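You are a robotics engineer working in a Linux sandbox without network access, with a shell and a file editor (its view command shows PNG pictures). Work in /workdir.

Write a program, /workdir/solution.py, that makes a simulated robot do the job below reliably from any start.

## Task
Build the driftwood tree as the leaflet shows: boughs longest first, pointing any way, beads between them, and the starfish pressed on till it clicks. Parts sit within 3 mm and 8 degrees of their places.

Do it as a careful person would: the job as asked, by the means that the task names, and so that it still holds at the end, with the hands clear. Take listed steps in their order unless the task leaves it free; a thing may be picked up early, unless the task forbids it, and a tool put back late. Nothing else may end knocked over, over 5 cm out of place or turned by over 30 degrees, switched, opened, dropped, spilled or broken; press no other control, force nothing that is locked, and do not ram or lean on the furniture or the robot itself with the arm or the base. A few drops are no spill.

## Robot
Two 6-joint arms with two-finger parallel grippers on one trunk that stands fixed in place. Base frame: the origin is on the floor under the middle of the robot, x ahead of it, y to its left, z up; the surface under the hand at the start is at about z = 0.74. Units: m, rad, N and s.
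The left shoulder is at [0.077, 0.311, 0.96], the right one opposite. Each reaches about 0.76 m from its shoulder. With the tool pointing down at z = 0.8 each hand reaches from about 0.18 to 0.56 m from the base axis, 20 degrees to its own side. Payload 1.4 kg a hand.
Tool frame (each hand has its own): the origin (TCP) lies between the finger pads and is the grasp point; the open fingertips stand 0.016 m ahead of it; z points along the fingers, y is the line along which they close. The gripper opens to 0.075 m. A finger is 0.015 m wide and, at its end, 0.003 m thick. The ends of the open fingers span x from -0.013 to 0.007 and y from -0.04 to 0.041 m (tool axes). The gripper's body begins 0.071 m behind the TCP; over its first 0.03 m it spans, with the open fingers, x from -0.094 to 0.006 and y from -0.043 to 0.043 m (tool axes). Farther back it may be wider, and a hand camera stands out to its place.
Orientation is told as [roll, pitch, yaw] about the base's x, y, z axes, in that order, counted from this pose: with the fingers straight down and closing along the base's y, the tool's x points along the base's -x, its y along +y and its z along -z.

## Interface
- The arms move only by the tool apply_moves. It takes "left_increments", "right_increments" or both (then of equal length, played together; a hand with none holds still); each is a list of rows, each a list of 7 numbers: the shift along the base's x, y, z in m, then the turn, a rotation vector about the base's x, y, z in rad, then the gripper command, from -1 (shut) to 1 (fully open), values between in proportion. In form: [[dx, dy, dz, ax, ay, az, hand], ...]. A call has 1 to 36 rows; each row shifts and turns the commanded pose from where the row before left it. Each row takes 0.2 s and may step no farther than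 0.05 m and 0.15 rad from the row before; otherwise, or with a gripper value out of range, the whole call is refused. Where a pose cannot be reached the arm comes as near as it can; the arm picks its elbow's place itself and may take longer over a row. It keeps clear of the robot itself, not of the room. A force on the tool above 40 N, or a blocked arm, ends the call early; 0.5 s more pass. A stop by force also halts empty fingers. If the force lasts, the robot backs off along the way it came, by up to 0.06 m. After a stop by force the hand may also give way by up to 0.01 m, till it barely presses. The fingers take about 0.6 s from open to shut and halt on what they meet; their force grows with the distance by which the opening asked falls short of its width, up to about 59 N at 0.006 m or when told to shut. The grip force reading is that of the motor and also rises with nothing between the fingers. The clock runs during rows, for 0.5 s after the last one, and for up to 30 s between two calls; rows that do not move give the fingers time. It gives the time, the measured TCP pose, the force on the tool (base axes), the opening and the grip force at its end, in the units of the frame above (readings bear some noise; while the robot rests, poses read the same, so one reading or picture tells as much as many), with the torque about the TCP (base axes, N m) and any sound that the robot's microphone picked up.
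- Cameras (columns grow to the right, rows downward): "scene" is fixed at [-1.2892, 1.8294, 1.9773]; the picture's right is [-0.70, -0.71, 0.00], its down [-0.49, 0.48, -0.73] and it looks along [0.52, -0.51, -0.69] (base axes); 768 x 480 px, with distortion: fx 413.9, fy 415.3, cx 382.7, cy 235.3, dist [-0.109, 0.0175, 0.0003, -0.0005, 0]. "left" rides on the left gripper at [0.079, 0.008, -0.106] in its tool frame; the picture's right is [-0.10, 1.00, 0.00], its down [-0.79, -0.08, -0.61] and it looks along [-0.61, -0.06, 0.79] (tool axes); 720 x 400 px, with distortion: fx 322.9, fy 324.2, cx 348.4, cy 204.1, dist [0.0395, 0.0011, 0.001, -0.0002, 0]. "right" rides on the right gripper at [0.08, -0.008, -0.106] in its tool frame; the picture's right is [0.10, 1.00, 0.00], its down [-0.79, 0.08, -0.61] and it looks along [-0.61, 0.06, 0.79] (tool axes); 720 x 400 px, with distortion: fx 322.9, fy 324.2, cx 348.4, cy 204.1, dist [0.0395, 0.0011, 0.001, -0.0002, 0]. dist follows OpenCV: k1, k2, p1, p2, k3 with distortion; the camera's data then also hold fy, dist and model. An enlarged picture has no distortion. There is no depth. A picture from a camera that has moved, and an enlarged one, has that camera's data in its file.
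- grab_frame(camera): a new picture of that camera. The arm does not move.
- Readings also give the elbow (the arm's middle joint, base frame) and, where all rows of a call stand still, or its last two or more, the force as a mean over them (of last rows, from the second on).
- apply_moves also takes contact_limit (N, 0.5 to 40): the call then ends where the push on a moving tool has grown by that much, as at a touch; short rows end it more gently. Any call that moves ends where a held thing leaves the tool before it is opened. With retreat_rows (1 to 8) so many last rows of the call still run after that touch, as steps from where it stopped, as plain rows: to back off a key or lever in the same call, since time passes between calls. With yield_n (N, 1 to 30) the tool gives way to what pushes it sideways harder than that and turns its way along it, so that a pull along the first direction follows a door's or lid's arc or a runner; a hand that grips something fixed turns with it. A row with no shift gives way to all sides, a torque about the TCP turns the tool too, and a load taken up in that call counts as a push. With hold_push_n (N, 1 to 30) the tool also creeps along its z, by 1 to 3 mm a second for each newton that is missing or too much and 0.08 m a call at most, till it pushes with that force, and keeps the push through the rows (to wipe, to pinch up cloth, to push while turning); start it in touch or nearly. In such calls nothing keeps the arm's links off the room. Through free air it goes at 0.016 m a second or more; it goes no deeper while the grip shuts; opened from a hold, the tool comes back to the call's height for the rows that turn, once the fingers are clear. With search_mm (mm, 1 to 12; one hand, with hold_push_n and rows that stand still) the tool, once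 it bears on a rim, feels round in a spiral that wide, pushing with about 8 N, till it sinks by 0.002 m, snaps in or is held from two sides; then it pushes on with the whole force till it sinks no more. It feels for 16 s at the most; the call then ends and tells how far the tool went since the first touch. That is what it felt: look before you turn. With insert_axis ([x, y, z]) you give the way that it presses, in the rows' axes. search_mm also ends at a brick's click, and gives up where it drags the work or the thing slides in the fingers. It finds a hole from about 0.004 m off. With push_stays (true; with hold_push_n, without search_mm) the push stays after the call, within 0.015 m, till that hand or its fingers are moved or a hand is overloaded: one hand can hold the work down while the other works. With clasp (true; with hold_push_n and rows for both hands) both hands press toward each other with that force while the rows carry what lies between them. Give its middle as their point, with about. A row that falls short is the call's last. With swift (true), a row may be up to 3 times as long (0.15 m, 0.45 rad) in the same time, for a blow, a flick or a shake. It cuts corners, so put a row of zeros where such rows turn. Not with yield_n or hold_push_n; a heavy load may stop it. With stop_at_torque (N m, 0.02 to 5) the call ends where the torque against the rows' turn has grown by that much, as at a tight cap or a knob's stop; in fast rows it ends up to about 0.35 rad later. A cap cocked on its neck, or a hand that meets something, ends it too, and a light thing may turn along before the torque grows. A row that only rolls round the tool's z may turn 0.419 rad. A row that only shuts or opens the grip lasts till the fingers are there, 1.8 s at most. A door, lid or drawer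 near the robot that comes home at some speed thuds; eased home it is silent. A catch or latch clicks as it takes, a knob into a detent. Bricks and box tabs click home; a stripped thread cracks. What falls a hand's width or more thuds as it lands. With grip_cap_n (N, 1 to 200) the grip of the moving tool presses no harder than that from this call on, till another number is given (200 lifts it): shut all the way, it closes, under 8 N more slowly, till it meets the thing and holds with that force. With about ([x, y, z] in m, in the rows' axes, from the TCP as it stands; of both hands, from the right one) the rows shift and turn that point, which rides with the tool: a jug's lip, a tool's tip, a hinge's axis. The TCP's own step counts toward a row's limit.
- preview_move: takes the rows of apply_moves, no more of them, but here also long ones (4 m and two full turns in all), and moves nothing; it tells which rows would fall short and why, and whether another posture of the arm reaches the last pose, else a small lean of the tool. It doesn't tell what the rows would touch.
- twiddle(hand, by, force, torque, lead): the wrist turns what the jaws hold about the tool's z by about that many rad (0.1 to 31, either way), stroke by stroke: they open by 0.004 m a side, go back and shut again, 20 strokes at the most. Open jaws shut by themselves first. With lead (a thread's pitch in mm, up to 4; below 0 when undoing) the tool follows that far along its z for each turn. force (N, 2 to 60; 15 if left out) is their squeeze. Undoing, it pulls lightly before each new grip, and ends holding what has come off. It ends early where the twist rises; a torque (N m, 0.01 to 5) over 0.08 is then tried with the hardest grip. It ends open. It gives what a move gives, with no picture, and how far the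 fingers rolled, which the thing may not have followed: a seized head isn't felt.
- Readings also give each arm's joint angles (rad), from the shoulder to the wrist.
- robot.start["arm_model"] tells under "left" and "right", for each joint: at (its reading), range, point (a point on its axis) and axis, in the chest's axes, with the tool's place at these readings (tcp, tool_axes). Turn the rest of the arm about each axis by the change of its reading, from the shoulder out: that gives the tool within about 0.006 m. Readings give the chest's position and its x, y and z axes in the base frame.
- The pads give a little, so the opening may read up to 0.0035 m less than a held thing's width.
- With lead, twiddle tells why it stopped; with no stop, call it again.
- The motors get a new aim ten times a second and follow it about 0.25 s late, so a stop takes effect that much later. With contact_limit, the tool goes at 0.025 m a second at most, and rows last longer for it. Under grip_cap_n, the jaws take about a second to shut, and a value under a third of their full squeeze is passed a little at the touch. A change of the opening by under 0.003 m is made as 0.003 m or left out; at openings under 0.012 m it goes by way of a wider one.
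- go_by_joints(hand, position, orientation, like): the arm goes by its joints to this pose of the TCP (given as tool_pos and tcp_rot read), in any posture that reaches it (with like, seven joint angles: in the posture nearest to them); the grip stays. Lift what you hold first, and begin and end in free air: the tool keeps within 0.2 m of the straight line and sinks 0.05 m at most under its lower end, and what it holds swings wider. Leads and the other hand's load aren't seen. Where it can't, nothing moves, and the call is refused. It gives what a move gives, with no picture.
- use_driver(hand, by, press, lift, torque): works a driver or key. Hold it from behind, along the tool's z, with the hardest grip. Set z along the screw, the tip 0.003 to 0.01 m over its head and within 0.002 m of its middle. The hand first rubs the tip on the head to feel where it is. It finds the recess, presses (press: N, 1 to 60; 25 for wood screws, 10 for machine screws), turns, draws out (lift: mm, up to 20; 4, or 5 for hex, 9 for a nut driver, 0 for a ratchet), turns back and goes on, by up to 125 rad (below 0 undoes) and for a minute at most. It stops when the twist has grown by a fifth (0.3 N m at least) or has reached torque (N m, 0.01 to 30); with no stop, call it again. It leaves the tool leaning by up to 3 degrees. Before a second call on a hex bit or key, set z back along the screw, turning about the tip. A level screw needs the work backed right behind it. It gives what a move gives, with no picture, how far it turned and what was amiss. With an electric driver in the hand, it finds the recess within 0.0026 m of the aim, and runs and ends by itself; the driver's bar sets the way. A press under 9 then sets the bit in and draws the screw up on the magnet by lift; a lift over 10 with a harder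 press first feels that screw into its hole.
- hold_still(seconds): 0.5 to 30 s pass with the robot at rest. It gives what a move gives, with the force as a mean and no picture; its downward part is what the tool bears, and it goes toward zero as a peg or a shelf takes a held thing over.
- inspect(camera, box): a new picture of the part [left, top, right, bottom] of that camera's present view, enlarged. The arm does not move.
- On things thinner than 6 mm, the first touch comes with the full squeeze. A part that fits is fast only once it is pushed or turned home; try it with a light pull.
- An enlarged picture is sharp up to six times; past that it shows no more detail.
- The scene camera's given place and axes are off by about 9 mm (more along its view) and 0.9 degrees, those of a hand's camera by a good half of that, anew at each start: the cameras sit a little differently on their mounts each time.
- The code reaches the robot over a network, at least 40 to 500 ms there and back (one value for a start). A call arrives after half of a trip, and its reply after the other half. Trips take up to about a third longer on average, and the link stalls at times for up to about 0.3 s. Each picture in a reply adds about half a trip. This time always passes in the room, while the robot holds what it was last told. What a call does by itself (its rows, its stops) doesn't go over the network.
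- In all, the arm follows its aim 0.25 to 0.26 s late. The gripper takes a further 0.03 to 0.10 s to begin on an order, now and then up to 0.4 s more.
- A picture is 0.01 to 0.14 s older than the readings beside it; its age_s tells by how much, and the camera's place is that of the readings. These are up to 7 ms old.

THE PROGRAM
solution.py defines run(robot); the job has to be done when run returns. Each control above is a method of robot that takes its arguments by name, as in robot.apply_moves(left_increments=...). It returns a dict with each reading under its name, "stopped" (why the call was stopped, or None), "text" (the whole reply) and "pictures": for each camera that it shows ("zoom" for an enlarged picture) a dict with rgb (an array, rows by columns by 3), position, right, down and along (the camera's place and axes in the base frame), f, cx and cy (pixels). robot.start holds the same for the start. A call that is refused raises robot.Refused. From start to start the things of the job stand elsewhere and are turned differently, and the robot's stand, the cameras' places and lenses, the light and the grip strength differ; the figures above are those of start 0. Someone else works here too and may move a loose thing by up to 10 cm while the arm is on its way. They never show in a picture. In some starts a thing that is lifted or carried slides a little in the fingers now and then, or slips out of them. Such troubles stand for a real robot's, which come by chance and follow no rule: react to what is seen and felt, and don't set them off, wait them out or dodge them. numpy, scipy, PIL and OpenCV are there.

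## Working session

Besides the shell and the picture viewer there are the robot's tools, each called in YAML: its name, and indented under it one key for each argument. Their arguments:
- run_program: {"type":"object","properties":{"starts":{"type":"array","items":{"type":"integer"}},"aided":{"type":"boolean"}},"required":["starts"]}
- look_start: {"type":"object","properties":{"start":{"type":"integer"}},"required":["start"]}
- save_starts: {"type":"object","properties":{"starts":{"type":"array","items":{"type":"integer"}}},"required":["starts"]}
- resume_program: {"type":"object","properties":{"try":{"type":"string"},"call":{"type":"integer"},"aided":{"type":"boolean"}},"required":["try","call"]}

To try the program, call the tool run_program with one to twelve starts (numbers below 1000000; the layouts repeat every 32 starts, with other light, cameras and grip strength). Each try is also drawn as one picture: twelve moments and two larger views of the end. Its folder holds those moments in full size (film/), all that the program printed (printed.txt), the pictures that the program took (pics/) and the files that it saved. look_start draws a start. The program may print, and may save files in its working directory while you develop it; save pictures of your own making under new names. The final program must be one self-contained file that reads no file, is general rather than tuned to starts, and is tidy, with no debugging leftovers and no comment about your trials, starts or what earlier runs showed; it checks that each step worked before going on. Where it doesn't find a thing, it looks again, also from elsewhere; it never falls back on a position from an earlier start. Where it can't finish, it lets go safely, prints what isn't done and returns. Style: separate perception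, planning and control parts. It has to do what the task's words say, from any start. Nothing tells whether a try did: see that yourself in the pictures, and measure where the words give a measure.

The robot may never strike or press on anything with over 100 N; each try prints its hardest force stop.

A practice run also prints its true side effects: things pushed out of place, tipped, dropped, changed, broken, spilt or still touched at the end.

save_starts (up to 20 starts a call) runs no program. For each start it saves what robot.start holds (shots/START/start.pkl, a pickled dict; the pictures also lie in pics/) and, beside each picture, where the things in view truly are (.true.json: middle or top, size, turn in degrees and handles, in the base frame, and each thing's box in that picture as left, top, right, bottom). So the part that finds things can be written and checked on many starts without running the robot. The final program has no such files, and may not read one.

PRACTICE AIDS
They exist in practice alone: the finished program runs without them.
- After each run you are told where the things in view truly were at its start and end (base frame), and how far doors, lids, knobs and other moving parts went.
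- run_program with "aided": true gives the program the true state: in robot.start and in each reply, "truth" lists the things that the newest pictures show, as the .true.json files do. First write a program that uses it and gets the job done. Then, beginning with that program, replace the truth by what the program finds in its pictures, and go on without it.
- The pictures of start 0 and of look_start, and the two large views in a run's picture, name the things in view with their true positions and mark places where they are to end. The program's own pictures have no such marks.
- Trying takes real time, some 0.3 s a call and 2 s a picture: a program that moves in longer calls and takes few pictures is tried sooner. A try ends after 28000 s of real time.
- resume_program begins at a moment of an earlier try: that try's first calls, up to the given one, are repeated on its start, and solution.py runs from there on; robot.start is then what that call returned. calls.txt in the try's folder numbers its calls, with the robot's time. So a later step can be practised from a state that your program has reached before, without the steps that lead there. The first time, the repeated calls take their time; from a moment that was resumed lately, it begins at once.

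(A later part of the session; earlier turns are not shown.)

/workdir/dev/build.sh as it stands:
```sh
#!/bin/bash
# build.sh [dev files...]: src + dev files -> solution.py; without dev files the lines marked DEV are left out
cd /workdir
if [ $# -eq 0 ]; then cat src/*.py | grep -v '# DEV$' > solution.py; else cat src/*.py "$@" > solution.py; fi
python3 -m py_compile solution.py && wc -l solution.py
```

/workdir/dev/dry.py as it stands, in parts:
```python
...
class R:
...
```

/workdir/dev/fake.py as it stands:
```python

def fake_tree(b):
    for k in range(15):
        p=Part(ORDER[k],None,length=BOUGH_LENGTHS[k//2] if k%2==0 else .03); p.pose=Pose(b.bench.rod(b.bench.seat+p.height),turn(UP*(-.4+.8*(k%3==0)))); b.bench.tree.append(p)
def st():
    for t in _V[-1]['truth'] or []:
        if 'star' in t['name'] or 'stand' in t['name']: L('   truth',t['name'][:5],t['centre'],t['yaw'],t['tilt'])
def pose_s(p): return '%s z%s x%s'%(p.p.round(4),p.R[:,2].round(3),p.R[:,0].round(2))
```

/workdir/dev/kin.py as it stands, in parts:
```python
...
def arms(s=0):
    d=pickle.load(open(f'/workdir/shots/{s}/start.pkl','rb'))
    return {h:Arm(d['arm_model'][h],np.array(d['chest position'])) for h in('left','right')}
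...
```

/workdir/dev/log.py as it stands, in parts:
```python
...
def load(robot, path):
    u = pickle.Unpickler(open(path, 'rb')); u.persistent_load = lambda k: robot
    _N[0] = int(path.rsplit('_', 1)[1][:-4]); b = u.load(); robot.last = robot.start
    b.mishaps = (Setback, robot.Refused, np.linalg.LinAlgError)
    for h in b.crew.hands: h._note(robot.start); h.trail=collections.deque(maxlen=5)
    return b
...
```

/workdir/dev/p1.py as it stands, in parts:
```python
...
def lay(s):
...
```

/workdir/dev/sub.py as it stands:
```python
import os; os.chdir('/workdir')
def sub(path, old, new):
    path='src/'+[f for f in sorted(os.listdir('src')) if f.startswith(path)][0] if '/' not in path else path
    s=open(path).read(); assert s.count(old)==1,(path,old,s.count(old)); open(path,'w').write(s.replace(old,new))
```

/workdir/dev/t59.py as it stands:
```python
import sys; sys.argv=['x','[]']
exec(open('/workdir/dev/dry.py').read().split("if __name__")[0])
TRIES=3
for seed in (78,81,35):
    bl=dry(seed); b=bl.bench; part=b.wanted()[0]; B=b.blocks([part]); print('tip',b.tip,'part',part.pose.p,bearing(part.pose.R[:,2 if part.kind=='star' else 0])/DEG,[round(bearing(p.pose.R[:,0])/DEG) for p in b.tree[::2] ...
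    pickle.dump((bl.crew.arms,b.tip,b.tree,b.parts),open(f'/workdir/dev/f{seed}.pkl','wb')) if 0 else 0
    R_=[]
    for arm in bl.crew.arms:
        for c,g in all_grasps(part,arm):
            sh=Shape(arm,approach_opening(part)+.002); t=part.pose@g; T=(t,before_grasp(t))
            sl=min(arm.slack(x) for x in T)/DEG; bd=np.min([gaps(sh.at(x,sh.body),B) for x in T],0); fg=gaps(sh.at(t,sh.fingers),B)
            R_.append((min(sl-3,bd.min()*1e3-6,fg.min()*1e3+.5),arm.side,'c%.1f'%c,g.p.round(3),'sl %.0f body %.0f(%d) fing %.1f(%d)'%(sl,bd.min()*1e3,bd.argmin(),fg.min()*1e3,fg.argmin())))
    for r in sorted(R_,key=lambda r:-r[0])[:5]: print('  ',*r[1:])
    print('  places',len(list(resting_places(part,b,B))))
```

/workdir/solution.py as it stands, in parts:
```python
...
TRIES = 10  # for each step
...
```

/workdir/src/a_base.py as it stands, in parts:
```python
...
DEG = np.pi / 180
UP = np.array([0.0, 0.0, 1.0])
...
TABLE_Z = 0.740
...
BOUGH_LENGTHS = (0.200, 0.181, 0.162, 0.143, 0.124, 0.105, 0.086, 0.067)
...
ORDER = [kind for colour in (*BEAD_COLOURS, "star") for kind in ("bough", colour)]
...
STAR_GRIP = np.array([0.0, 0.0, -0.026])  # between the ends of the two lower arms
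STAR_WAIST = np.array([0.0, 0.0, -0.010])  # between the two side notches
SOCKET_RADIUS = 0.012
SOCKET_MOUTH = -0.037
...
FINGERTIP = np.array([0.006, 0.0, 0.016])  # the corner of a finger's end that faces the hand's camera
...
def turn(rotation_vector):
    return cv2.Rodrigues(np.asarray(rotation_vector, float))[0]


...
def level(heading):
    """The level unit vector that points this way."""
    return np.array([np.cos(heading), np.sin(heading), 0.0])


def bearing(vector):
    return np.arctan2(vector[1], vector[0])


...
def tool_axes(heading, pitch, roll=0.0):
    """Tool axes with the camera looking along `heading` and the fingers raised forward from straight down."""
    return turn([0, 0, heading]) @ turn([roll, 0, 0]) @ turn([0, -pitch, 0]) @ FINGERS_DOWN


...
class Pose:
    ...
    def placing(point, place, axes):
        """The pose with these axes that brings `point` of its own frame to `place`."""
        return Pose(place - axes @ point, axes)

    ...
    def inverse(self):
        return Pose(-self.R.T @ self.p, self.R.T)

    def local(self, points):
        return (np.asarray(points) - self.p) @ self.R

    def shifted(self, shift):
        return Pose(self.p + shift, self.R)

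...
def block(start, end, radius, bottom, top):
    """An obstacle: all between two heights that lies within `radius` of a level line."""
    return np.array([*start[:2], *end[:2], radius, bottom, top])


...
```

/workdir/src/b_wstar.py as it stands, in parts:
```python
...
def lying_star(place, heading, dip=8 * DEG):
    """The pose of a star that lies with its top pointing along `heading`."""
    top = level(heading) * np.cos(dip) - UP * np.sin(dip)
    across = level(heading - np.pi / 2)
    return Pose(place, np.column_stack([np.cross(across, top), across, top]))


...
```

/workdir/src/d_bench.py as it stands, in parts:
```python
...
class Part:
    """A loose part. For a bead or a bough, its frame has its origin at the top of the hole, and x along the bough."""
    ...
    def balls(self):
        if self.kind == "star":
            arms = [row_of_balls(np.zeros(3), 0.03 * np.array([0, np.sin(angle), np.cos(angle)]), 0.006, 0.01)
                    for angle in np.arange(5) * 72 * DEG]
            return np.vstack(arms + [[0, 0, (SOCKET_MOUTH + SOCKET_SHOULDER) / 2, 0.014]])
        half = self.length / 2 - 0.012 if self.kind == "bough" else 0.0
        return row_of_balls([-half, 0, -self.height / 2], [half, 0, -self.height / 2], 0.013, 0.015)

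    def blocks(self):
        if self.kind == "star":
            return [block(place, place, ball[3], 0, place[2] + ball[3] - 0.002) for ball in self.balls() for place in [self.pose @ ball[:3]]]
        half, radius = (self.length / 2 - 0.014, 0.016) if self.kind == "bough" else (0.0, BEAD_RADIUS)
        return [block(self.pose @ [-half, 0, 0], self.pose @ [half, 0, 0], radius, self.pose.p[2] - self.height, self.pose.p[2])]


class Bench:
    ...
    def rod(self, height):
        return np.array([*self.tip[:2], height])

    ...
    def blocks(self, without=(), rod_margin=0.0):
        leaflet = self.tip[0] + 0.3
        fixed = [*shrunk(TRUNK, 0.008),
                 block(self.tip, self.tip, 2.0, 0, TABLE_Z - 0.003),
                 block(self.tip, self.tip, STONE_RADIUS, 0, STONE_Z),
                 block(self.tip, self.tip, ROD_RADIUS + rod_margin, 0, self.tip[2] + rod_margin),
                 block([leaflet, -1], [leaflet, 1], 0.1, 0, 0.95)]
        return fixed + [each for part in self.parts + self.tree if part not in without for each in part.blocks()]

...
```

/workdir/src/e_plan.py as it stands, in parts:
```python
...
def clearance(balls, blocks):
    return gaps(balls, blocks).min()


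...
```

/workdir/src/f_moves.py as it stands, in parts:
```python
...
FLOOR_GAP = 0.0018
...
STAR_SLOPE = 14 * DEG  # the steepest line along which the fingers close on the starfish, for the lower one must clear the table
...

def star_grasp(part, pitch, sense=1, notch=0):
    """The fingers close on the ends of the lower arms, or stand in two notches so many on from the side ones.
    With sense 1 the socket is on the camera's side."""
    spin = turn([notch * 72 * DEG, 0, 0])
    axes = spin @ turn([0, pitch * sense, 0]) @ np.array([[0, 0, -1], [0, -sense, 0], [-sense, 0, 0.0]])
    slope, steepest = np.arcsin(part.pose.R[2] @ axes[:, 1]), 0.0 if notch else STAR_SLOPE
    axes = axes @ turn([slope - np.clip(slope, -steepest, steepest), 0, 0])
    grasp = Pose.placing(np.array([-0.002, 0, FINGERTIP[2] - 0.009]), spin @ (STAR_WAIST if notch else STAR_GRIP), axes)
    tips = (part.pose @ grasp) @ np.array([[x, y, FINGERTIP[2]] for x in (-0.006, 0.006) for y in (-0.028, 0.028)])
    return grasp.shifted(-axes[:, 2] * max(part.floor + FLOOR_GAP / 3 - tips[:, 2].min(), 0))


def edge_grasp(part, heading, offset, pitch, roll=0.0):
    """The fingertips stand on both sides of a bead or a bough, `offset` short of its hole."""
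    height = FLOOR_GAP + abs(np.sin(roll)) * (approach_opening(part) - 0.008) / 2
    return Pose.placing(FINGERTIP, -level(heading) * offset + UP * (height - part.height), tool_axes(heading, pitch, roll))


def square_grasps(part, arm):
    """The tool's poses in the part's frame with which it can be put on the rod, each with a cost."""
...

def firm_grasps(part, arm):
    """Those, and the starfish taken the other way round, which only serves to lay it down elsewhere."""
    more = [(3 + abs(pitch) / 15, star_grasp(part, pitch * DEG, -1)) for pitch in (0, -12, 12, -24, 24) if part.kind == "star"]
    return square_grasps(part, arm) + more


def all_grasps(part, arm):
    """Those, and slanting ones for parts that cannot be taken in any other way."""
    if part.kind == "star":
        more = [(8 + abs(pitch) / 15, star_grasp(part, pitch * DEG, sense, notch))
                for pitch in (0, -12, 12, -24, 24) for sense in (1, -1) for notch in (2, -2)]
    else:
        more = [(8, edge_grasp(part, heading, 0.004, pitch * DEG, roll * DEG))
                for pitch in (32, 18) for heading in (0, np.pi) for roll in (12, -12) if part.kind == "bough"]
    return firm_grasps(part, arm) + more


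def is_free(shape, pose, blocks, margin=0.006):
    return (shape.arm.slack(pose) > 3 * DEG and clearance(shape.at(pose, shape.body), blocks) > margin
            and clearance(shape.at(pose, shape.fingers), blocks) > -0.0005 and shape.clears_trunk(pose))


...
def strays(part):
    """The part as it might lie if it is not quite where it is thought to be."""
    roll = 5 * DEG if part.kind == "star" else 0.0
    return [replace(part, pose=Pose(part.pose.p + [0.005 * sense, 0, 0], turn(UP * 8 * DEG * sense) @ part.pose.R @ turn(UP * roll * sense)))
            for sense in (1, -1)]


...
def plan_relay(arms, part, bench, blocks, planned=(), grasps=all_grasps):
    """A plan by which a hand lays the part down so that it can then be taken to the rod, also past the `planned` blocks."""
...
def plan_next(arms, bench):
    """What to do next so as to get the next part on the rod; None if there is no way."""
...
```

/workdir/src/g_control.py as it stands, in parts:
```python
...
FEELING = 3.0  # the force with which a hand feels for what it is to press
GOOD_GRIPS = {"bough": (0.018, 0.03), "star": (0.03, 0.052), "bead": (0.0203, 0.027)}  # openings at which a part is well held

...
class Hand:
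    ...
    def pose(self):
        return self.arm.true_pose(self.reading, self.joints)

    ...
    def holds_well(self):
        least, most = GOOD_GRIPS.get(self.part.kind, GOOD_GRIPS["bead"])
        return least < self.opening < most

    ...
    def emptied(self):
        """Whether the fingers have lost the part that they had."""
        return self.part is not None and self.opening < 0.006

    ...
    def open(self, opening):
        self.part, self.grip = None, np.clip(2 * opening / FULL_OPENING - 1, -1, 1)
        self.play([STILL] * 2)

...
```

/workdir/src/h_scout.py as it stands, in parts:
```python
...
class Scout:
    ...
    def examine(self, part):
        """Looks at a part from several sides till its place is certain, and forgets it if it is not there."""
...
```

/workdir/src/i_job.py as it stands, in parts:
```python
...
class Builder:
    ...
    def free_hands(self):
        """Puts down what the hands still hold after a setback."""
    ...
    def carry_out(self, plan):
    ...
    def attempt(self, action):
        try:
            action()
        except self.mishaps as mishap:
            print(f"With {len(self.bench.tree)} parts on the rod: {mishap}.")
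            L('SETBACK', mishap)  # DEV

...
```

```bash
cd /workdir && cat > dev/t60.py <<'E'
import sys; K=int(sys.argv[1]); sys.argv=['x','[]']
exec(open('/workdir/dev/p1.py').read().split("def sim")[0])
def L(*a): pass
rnd=np.random.default_rng(K); n=collections.Counter(); t0=time.time()
for i in range(60):
    s=rnd.integers(20); arms,b,B=lay(s); b.parts=[]
    for k in range(15):
        a=arms[rnd.integers(2) if b.tip[1]<.1 else 0]
        p=Part(ORDER[k],None,length=BOUGH_LENGTHS[k//2] if k%2==0 else .03); p.pose=Pose(b.rod(b.seat+p.height),turn(UP*bearing(b.tip-a.shoulder))); b.tree.append(p)
    while True:
        r=rnd.uniform(.085,.17); pose=lying_star(np.array([*(b.tip+level(rnd.uniform(0,7))*r)[:2],.7485]),rnd.uniform(0,7),14*DEG); pose=Pose(pose.p,pose.R@turn(UP*rnd.choice([-10,10])*DEG))
        st=Part('star',pose,TABLE_Z); bl=st.balls(); bl=np.column_stack([pose@bl[:,:3],bl[:,3]-.004])
        if clearance(bl,[block(b.tip,b.tip,.066,0,.77)])>0: break
    b.parts=[st]; pl=plan_next(arms,b); key='none' if not pl else 'rod' if pl.on_rod else 'firm' if pl.grasp.p[2]<-.015 else 'other'
    n[('near' if pose.p[0]<b.tip[0] else 'far',key)]+=1
print(sorted(n.items()),'%.0fs'%(time.time()-t0))
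E
export OMP_NUM_THREADS=1; python3 dev/t60.py 1 & python3 dev/t60.py 2; wait
python3 - <<'E'
exec(open('/workdir/dev/sub.py').read())
s=open('/workdir/src/f_moves.py').read()
a=s.index('def star_grasp('); b=s.index('def edge_grasp(')
s=s[:a]+'''def star_grasp(part, pitch, sense=1):
    """The fingers close on the ends of the two lower arms. With sense 1 the socket is on the camera's side."""
    axes = turn([0, pitch * sense, 0]) @ np.array([[0, 0, -1], [0, -sense, 0], [-sense, 0, 0.0]])
    slope = np.arcsin(part.pose.R[2] @ axes[:, 1])
    axes = axes @ turn([slope - np.clip(slope, -STAR_SLOPE, STAR_SLOPE), 0, 0])
    grasp = Pose.placing(np.array([-0.002, 0, FINGERTIP[2] - 0.009]), STAR_GRIP, axes)
    tips = (part.pose @ grasp) @ np.array([[x, y, FINGERTIP[2]] for x in (-0.006, 0.006) for y in (-0.028, 0.028)])
    return grasp.shifted(-axes[:, 2] * max(part.floor + FLOOR_GAP / 3 - tips[:, 2].min(), 0))


def star_arm_grasp(part, spin, pitch):
    """The fingers come from the end of the starfish's top arm, or of the one that is `spin` from it, and close on it."""
    place = part.pose @ (turn([spin, 0, 0]) @ UP * 0.0245)
    place[2] = part.floor + FLOOR_GAP / 2 + FINGERTIP[0] * np.sin(pitch)
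    return part.pose.inverse() @ Pose.placing(FINGERTIP * [0, 0, 1], place, tool_axes(bearing(part.pose.p - place), pitch))


'''+s[b:]
a=s.index('def firm_grasps('); b=s.index('def is_free(')
s=s[:a]+'''def firm_grasps(part, arm):
    """Those, and the starfish taken at a slant or the other way round, which only serves to lay it down elsewhere."""
    ways = [(pitch, -1) for pitch in (0, -12, 12, -24, 24)] + [(36, 1), (48, 1)] if part.kind == "star" else []
    return square_grasps(part, arm) + [(3 + abs(pitch) / 15, star_grasp(part, pitch * DEG, sense)) for pitch, sense in ways]


def all_grasps(part, arm):
    """Those, and makeshift ones for parts that cannot be taken in any other way."""
    more = []
    if part.kind == "star":
        more = [star_arm_grasp(part, spin * DEG, pitch * DEG) for pitch in (20, 37, 0) for spin in (72, -72, 0)]
    elif part.kind == "bough":
        offsets = np.clip([0, 1, -1] * np.array(part.length / 2 - 0.012), -0.03, 0.064)
        more = [edge_grasp(part, heading, offset, pitch * DEG, roll * DEG)
                for offset in offsets for pitch in (32, 18, 0) for heading in (0, np.pi) for roll in (0, 12, -12)]
    return firm_grasps(part, arm) + [(8 + rank / 100, grasp) for rank, grasp in enumerate(more)]


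'''+s[b:]
open('/workdir/src/f_moves.py','w').write(s)
sub('a_','''STAR_WAIST = np.array([0.0, 0.0, -0.010])  # between the two side notches
''','')
sub('g_','''GOOD_GRIPS = {"bough": (0.018, 0.03), "star": (0.03, 0.052), "bead": (0.0203, 0.027)}  # openings at which a part is well held''',
'''GOOD_GRIPS = {"bough": (0.018, 0.03), "star": (0.03, 0.052), "star's arm": (0.006, 0.016), "bead": (0.0203, 0.027)}  # openings''')
sub('g_','''        least, most = GOOD_GRIPS.get(self.part.kind, GOOD_GRIPS["bead"])
''','''        is_by_arm = self.part.kind == "star" and self.held.inverse().p[2] > 0
        least, most = GOOD_GRIPS.get("star's arm" if is_by_arm else self.part.kind, GOOD_GRIPS["bead"])
''')
sub('g_','self.opening < 0.006','self.opening < 0.004')
sub('d_','''                 block([leaflet, -1], [leaflet, 1], 0.1, 0, 0.95)]''','''                 block([leaflet, -1], [leaflet, 1], 0.1, 0, 0.79),
                 block([leaflet, -1], [leaflet, 1], 0.08, 0, 0.95)]''')
E
python3 dev/t60.py 1 & python3 dev/t60.py 2; wait; python3 dev/t59.py 2>&1 | grep -v "^  "
```

```text
[(('far', 'firm'), 7), (('far', 'none'), 19), (('far', 'other'), 5), (('far', 'rod'), 2), (('near', 'firm'), 6), (('near', 'none'), 4), (('near', 'other'), 8), (('near', 'rod'), 9)] 13s
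[(('far', 'firm'), 7), (('far', 'none'), 17), (('far', 'other'), 2), (('far', 'rod'), 2), (('near', 'firm'), 13), (('near', 'none'), 5), (('near', 'other'), 5), (('near', 'rod'), 9)] 14s
[(('far', 'firm'), 8), (('far', 'none'), 15), (('far', 'other'), 8), (('far', 'rod'), 2), (('near', 'firm'), 8), (('near', 'none'), 2), (('near', 'other'), 8), (('near', 'rod'), 9)] 17s
[(('far', 'firm'), 9), (('far', 'none'), 15), (('far', 'other'), 2), (('far', 'rod'), 2), (('near', 'firm'), 13), (('near', 'none'), 3), (('near', 'other'), 7), (('near', 'rod'), 9)] 17s
78 FAIL 28 29s <bough [0.08 0.08]> !14 h cannot be taken as it lies*3
tip [0.503 0.057 0.985] part [0.5826 0.1398 0.762 ] -12.183939596213236 [39, -29, -29, 39, 39, -29, 39]
81 OK 34 34s <bough [0.17 0.19]> lean0
Traceback (most recent call last):
IndexError: list index out of range
```

```bash
cd /workdir && head -12 dev/e21.py; cat > dev/e23.py <<'E'

def dev_run(robot):
    b = load(robot, '/workdir/runs/023_start0/state_66.pkl'); bench = b.bench; b.surveyed = True; b.clicked = False
    for a in b.crew.arms: a.wrist_in_tool = a.tool.local(a.wrist)
    for p in bench.parts: p.rests = []
    for spin, pitch in ((72,20),(0,20),(-72,37),(0,37),(-72,0),(72,37),(None,36),(None,48),(-72,20),(0,0)):
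        def one():
            b.free_hands()
            stars = [p for p in bench.parts if p.kind == 'star']
            if not stars: L('LOST'); return
            star = stars[0]; b.scout.examine(star); st(); star.rests = star.rests[-1:]
            g = (lambda part, arm: [(0, star_grasp(part, pitch*DEG))]) if spin is None else (lambda part, arm: [(0, star_arm_grasp(part, spin*DEG, pitch*DEG))])
            plan = plan_relay(b.crew.arms, star, bench, bench.blocks([star]), grasps=g)
            L('TRY', spin, pitch, pose_s(star.pose), plan and (plan.arm.side, pose_s(plan.goal)))
            if plan: b.carry_out(plan)
        b.attempt(one)
    b.scout.examine([p for p in bench.parts if p.kind == 'star'][0]); st()
E
dev/build.sh dev/fake.py dev/e23.py dev/log.py
```

```text
def true_star():
    return next((t for t in _V[-1]['truth'] or [] if 'star' in t['name']),None)
def righted(arm,axes,*a): return axes
def held_star_axes(m,g): return g.R
def own(hand):
    g=hand.pose@hand.held; view=hand.look(corners(g.p-UP*.002,[.042]*3)); pose,score=StarFit([view]).near(g); _V[-1]['held']=hand.held
    L(' own %.2f'%score,'turn',(turn_between(g.R,pose.R)@g.R/DEG).round(1),'lean',(pose.R[2,:2]/DEG).round(1),'true',true_star()['tilt'],'shift',(g.local(pose@STAR_GRIP)-STAR_GRIP).round(4)*1e3)
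    hand.held=Pose.placing(STAR_GRIP,hand.held@STAR_GRIP,hand.pose.R.T@pose.R)
def dev_run(robot):
    b=load(robot,'/workdir/runs/023_start0/state_66.pkl'); fake_tree(b); bench=b.bench; rnd=np.random.default_rng(1); arms=b.crew.arms; b.surveyed=True; bench.tip_certain=True
    for p in bench.parts: p.failures=[]; p.votes=collections.Counter([p.kind])
2291 solution.py
```

resume_program:
  try: "023_start0"
  call: 66
  aided: true

```text
start 0: the program ran to its end; ended at 162 s after 6 calls; force stops 0; side effects: none; picture: runs/046_start0/film.png
truly, at the start (base frame, m): driftwood bough middle [0.532, -0.185, 0.755], turned 5.0 degrees; teal glass bead middle [0.513, 0.291, 0.754], turned -92.0 degrees; driftwood bough middle [0.524, 0.464, 0.755], turned -4.0 degrees; teal glass bead middle [0.454, -0.132, 0.754], turned -87.0 degrees; driftwood bough middle [0.547, 0.348, 0.755], turned -1.0 degrees; teal glass bead middle [0.432, 0.41, 0.754], turned -92.0 degrees; driftwood bough middle [0.562, -0.068, 0.755], turned 5.0 degrees; green glass bead middle [0.441, -0.075, 0.754], turned -87.0 degrees; driftwood bough middle [0.574, -0.125, 0.755], turned 1.0 degrees; green glass bead middle [0.426, 0.352, 0.754], turned -92.0 degrees; driftwood bough middle [0.577, 0.404, 0.755], turned -1.0 degrees; white glass bead middle [0.487, 0.408, 0.754], turned -92.0 degrees; driftwood bough middle [0.585, -0.009, 0.755], turned 5.0 degrees; white glass bead middle [0.459, 0.289, 0.754], turned -12.0 degrees; driftwood bough middle [0.59, 0.288, 0.755], turned -4.0 degrees; starfish topper middle [0.43, -0.014, 0.756], turned -100.0 degrees
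truly, at the end (base frame, m): driftwood bough middle [0.532, -0.185, 0.755], turned 5.0 degrees; teal glass bead middle [0.513, 0.291, 0.754], turned -92.0 degrees; driftwood bough middle [0.524, 0.464, 0.755], turned -4.0 degrees; driftwood bough middle [0.547, 0.348, 0.755], turned -1.0 degrees; teal glass bead middle [0.432, 0.41, 0.754], turned -92.0 degrees; driftwood bough middle [0.562, -0.068, 0.755], turned 5.0 degrees; green glass bead middle [0.441, -0.075, 0.754], turned -87.0 degrees; driftwood bough middle [0.574, -0.125, 0.755], turned 1.0 degrees; green glass bead middle [0.426, 0.352, 0.754], turned -92.0 degrees; driftwood bough middle [0.577, 0.404, 0.755], turned -1.0 degrees; white glass bead middle [0.487, 0.408, 0.754], turned -92.0 degrees; driftwood bough middle [0.585, -0.009, 0.755], turned 5.0 degrees; white glass bead middle [0.459, 0.289, 0.754], turned -12.0 degrees; driftwood bough middle [0.59, 0.288, 0.755], turned -4.0 degrees; starfish topper middle [0.43, -0.014, 0.756], turned -100.0 degrees; right driftwood board middle [0.528, -0.099, 0.744], turned -87.0 degrees
          ~~~~~~~~~~~~~~~~^^^^^^^^^^^^^^^^^^^^^^^^^^^^^^^^^^^^^^^^^^^^^^^
  File "solution.py", line 1380, in <genexpr>
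    return ((arm, grasp) for arm, grasp in grasp_options(arms, part, bench, grasps) if can_reach(arm, part, part.pose, grasp, blocks))
                                                                                       ~~~~~~~~~^^^^^^^^^^^^^^^^^^^^^^^^^^^^^^^^^^^^^
  File "solution.py", line 1343, in can_reach
    failures = sum(by is arm and tool.is_near(failed, 0.012, 12 * DEG) for by, failed in part.failures)
                                                                                         ^^^^^^^^^^^^^
AttributeError: 'Part' object has no attribute 'failures'
```

```bash
cd /workdir && sed -i 's/for p in bench.parts: p.rests = \[\]/for p in bench.parts: p.rests = []; p.failures = []; p.votes = collections.Counter([p.kind])/' dev/e23.py && dev/build.sh dev/fake.py dev/e23.py dev/log.py
```

```text
2291 solution.py
```

resume_program:
  try: "023_start0"
  call: 66
  aided: true

```text
start 0: the program ran to its end; ended at 540 s after 152 calls; force stops 0; side effects: none; picture: runs/047_start0/film.png
truly, at the start (base frame, m): driftwood bough middle [0.532, -0.185, 0.755], turned 5.0 degrees; teal glass bead middle [0.513, 0.291, 0.754], turned -92.0 degrees; driftwood bough middle [0.524, 0.464, 0.755], turned -4.0 degrees; teal glass bead middle [0.454, -0.132, 0.754], turned -87.0 degrees; driftwood bough middle [0.547, 0.348, 0.755], turned -1.0 degrees; teal glass bead middle [0.432, 0.41, 0.754], turned -92.0 degrees; driftwood bough middle [0.562, -0.068, 0.755], turned 5.0 degrees; green glass bead middle [0.441, -0.075, 0.754], turned -87.0 degrees; driftwood bough middle [0.574, -0.125, 0.755], turned 1.0 degrees; green glass bead middle [0.426, 0.352, 0.754], turned -92.0 degrees; driftwood bough middle [0.577, 0.404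, 0.755], turned -1.0 degrees; white glass bead middle [0.487, 0.408, 0.754], turned -92.0 degrees; driftwood bough middle [0.585, -0.009, 0.755], turned 5.0 degrees; white glass bead middle [0.459, 0.289, 0.754], turned -12.0 degrees; driftwood bough middle [0.59, 0.288, 0.755], turned -4.0 degrees; starfish topper middle [0.43, -0.014, 0.756], turned -100.0 degrees
truly, at the end (base frame, m): driftwood bough middle [0.533, -0.186, 0.755], turned 5.0 degrees; teal glass bead middle [0.513, 0.291, 0.754], turned -92.0 degrees; driftwood bough middle [0.524, 0.464, 0.755], turned -4.0 degrees; teal glass bead middle [0.455, -0.132, 0.754], turned -87.0 degrees; driftwood bough middle [0.547, 0.348, 0.755], turned -1.0 degrees; teal glass bead middle [0.432, 0.41, 0.754], turned -92.0 degrees; driftwood bough middle [0.563, -0.069, 0.755], turned 5.0 degrees; green glass bead middle [0.443, -0.075, 0.754], turned -87.0 degrees; driftwood bough middle [0.575, -0.126, 0.755], turned 1.0 degrees; green glass bead middle [0.426, 0.352, 0.754], turned -92.0 degrees; driftwood bough middle [0.577, 0.404, 0.755], turned -1.0 degrees; white glass bead middle [0.487, 0.408, 0.754], turned -92.0 degrees; driftwood bough middle [0.586, -0.01, 0.755], turned 5.0 degrees; white glass bead middle [0.459, 0.289, 0.754], turned -12.0 degrees; driftwood bough middle [0.59, 0.288, 0.755], turned -4.0 degrees; starfish topper middle [0.351, 0.011, 0.748], turned 90.0 degrees
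With 0 parts on the rod: the fingers have no good grip on the star.
```

```bash
cd /workdir && grep "TRY\|SETBACK\|truth starf\|close_on\|take/carry_out d\|lay_down/carry_out.* d \[.* -[12]\|LOST\|Error" runs/047_start0/log.txt | sed 's/ d \[[^]]*\]//; s/ z\[[^]]*\] x\[[^]]*\]//g; s/  */ /g; s/stopped in.*/STOP/' | cut -c1-120
```

```text
[72] truth starf [0.43, -0.014, 0.756] -100.0 105
[72] TRY 72 20 [ 0.4233 -0.0134 0.7558] ('left', '[0.3491 0.0745 0.7478]')
[84] mv l 2 close_on/take/carry_out/one p [0.4061, -0.0481, 0.7692] F [-0.6, 0.5, 1.8] w 0.0126 9.5
[85] mv l 14 take/carry_out p [0.405, -0.0461, 0.8194] F [0.8, 0.0, -0.1] w 0.0126 8.9
[89] mv l 8 lay_down/carry_out p [0.3617, 0.091, 0.7628] F [-0.9, 0.5, 2.0] w 0.0117 14.3
[91] mv l 14 lay_down/carry_out p [0.3644, 0.1092, 0.8145] F [-0.7, -0.1, -1.4] w 0.0626 0.1
[97] truth starf [0.352, 0.072, 0.748] 95.0 104
[97] TRY 0 20 [0.3504 0.0732 0.7485] None
[103] truth starf [0.352, 0.072, 0.748] 95.0 104
[103] TRY -72 37 [0.3505 0.0739 0.7486] ('right', '[0.3491 0.0045 0.7486]')
[114] mv r 2 close_on/take/carry_out/one p [0.3671, 0.0382, 0.757] F [0.3, 0.0, 1.3] w 0.0 0.1
[115] SETBACK the fingers have no good grip on the star
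[123] truth starf [0.356, 0.084, 0.748] 90.0 104
[123] TRY 0 37 [0.3535 0.0844 0.7486] None
[129] truth starf [0.356, 0.084, 0.748] 90.0 104
[129] TRY -72 0 [0.3535 0.0849 0.7485] ('right', '[0.3491 0.0045 0.7485]')
[141] mv r 2 close_on/take/carry_out/one p [0.3649, 0.055, 0.7568] F [-0.7, -0.3, 2.4] w 0.011 19.8
[142] mv r 14 take/carry_out p [0.3642, 0.0538, 0.8068] F [0.3, 0.0, -0.3] w 0.0106 16.7
[145] mv r 9 lay_down/carry_out p [0.3606, -0.0222, 0.7584] F [-1.4, -1.2, 2.6] w 0.0106 16.3
[147] mv r 14 lay_down/carry_out p [0.3627, -0.0366, 0.8071] F [0.2, 0.3, -0.6] w 0.0621 0.0
[154] truth starf [0.347, 0.016, 0.748] 85.0 104
[154] TRY 72 37 [0.3453 0.0171 0.7492] None
[160] truth starf [0.347, 0.016, 0.748] 85.0 104
[160] TRY None 36 [0.3457 0.0174 0.7489] ('left', '[0.3491 0.0745 0.7489]')
[170] mv l 2 close_on/take/carry_out/one p [0.3164, 0.0108, 0.7658] F [-1.5, 1.4, 7.8] w 0.0428 15.0
[171] mv l 14 take/carry_out p [0.3144, 0.0135, 0.8155] F [-0.7, 0.4, -0.4] w 0.0426 15.1
[174] mv l 9 lay_down/carry_out p [0.3214, 0.0659, 0.766] F [-0.6, 0.2, 0.0] w 0.0426 15.6 STOP
[176] mv l 14 lay_down/carry_out p [0.3047, 0.067, 0.8232] F [0.3, 0.5, -1.1] w 0.0616 0.0
[182] truth starf [0.353, 0.075, 0.748] 91.0 104
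[182] TRY None 48 [0.3509 0.0765 0.7484] None
[188] truth starf [0.353, 0.075, 0.748] 91.0 104
[188] TRY -72 20 [0.3508 0.0762 0.7487] ('right', '[0.3491 0.0045 0.7487]')
[199] mv r 2 close_on/take/carry_out/one p [0.364, 0.0436, 0.7573] F [-0.3, 0.2, 0.4] w 0.0099 21.0
[200] mv r 14 take/carry_out p [0.361, 0.0404, 0.8089] F [0.8, 0.2, -0.5] w 0.0094 17.9
[203] mv r 9 lay_down/carry_out p [0.3618, -0.0263, 0.7605] F [0.0, 0.4, 2.8] w 0.0094 17.7
[205] mv r 14 lay_down/carry_out p [0.3641, -0.0412, 0.8098] F [0.6, 0.4, -0.4] w 0.0623 0.0
[212] truth starf [0.351, 0.011, 0.748] 90.0 104
[212] TRY 0 0 [0.3492 0.0125 0.749 ] None
[218] truth starf [0.351, 0.011, 0.748] 90.0 104
```

```bash
cd /workdir && sed -i 's/for pitch in (20, 37, 0) for spin/for pitch in (20, 0, 37) for spin/' src/f_moves.py && dev/build.sh dev/fake.py dev/log.py && cp solution.py dev/sol_048.py
```

```text
2274 solution.py
```

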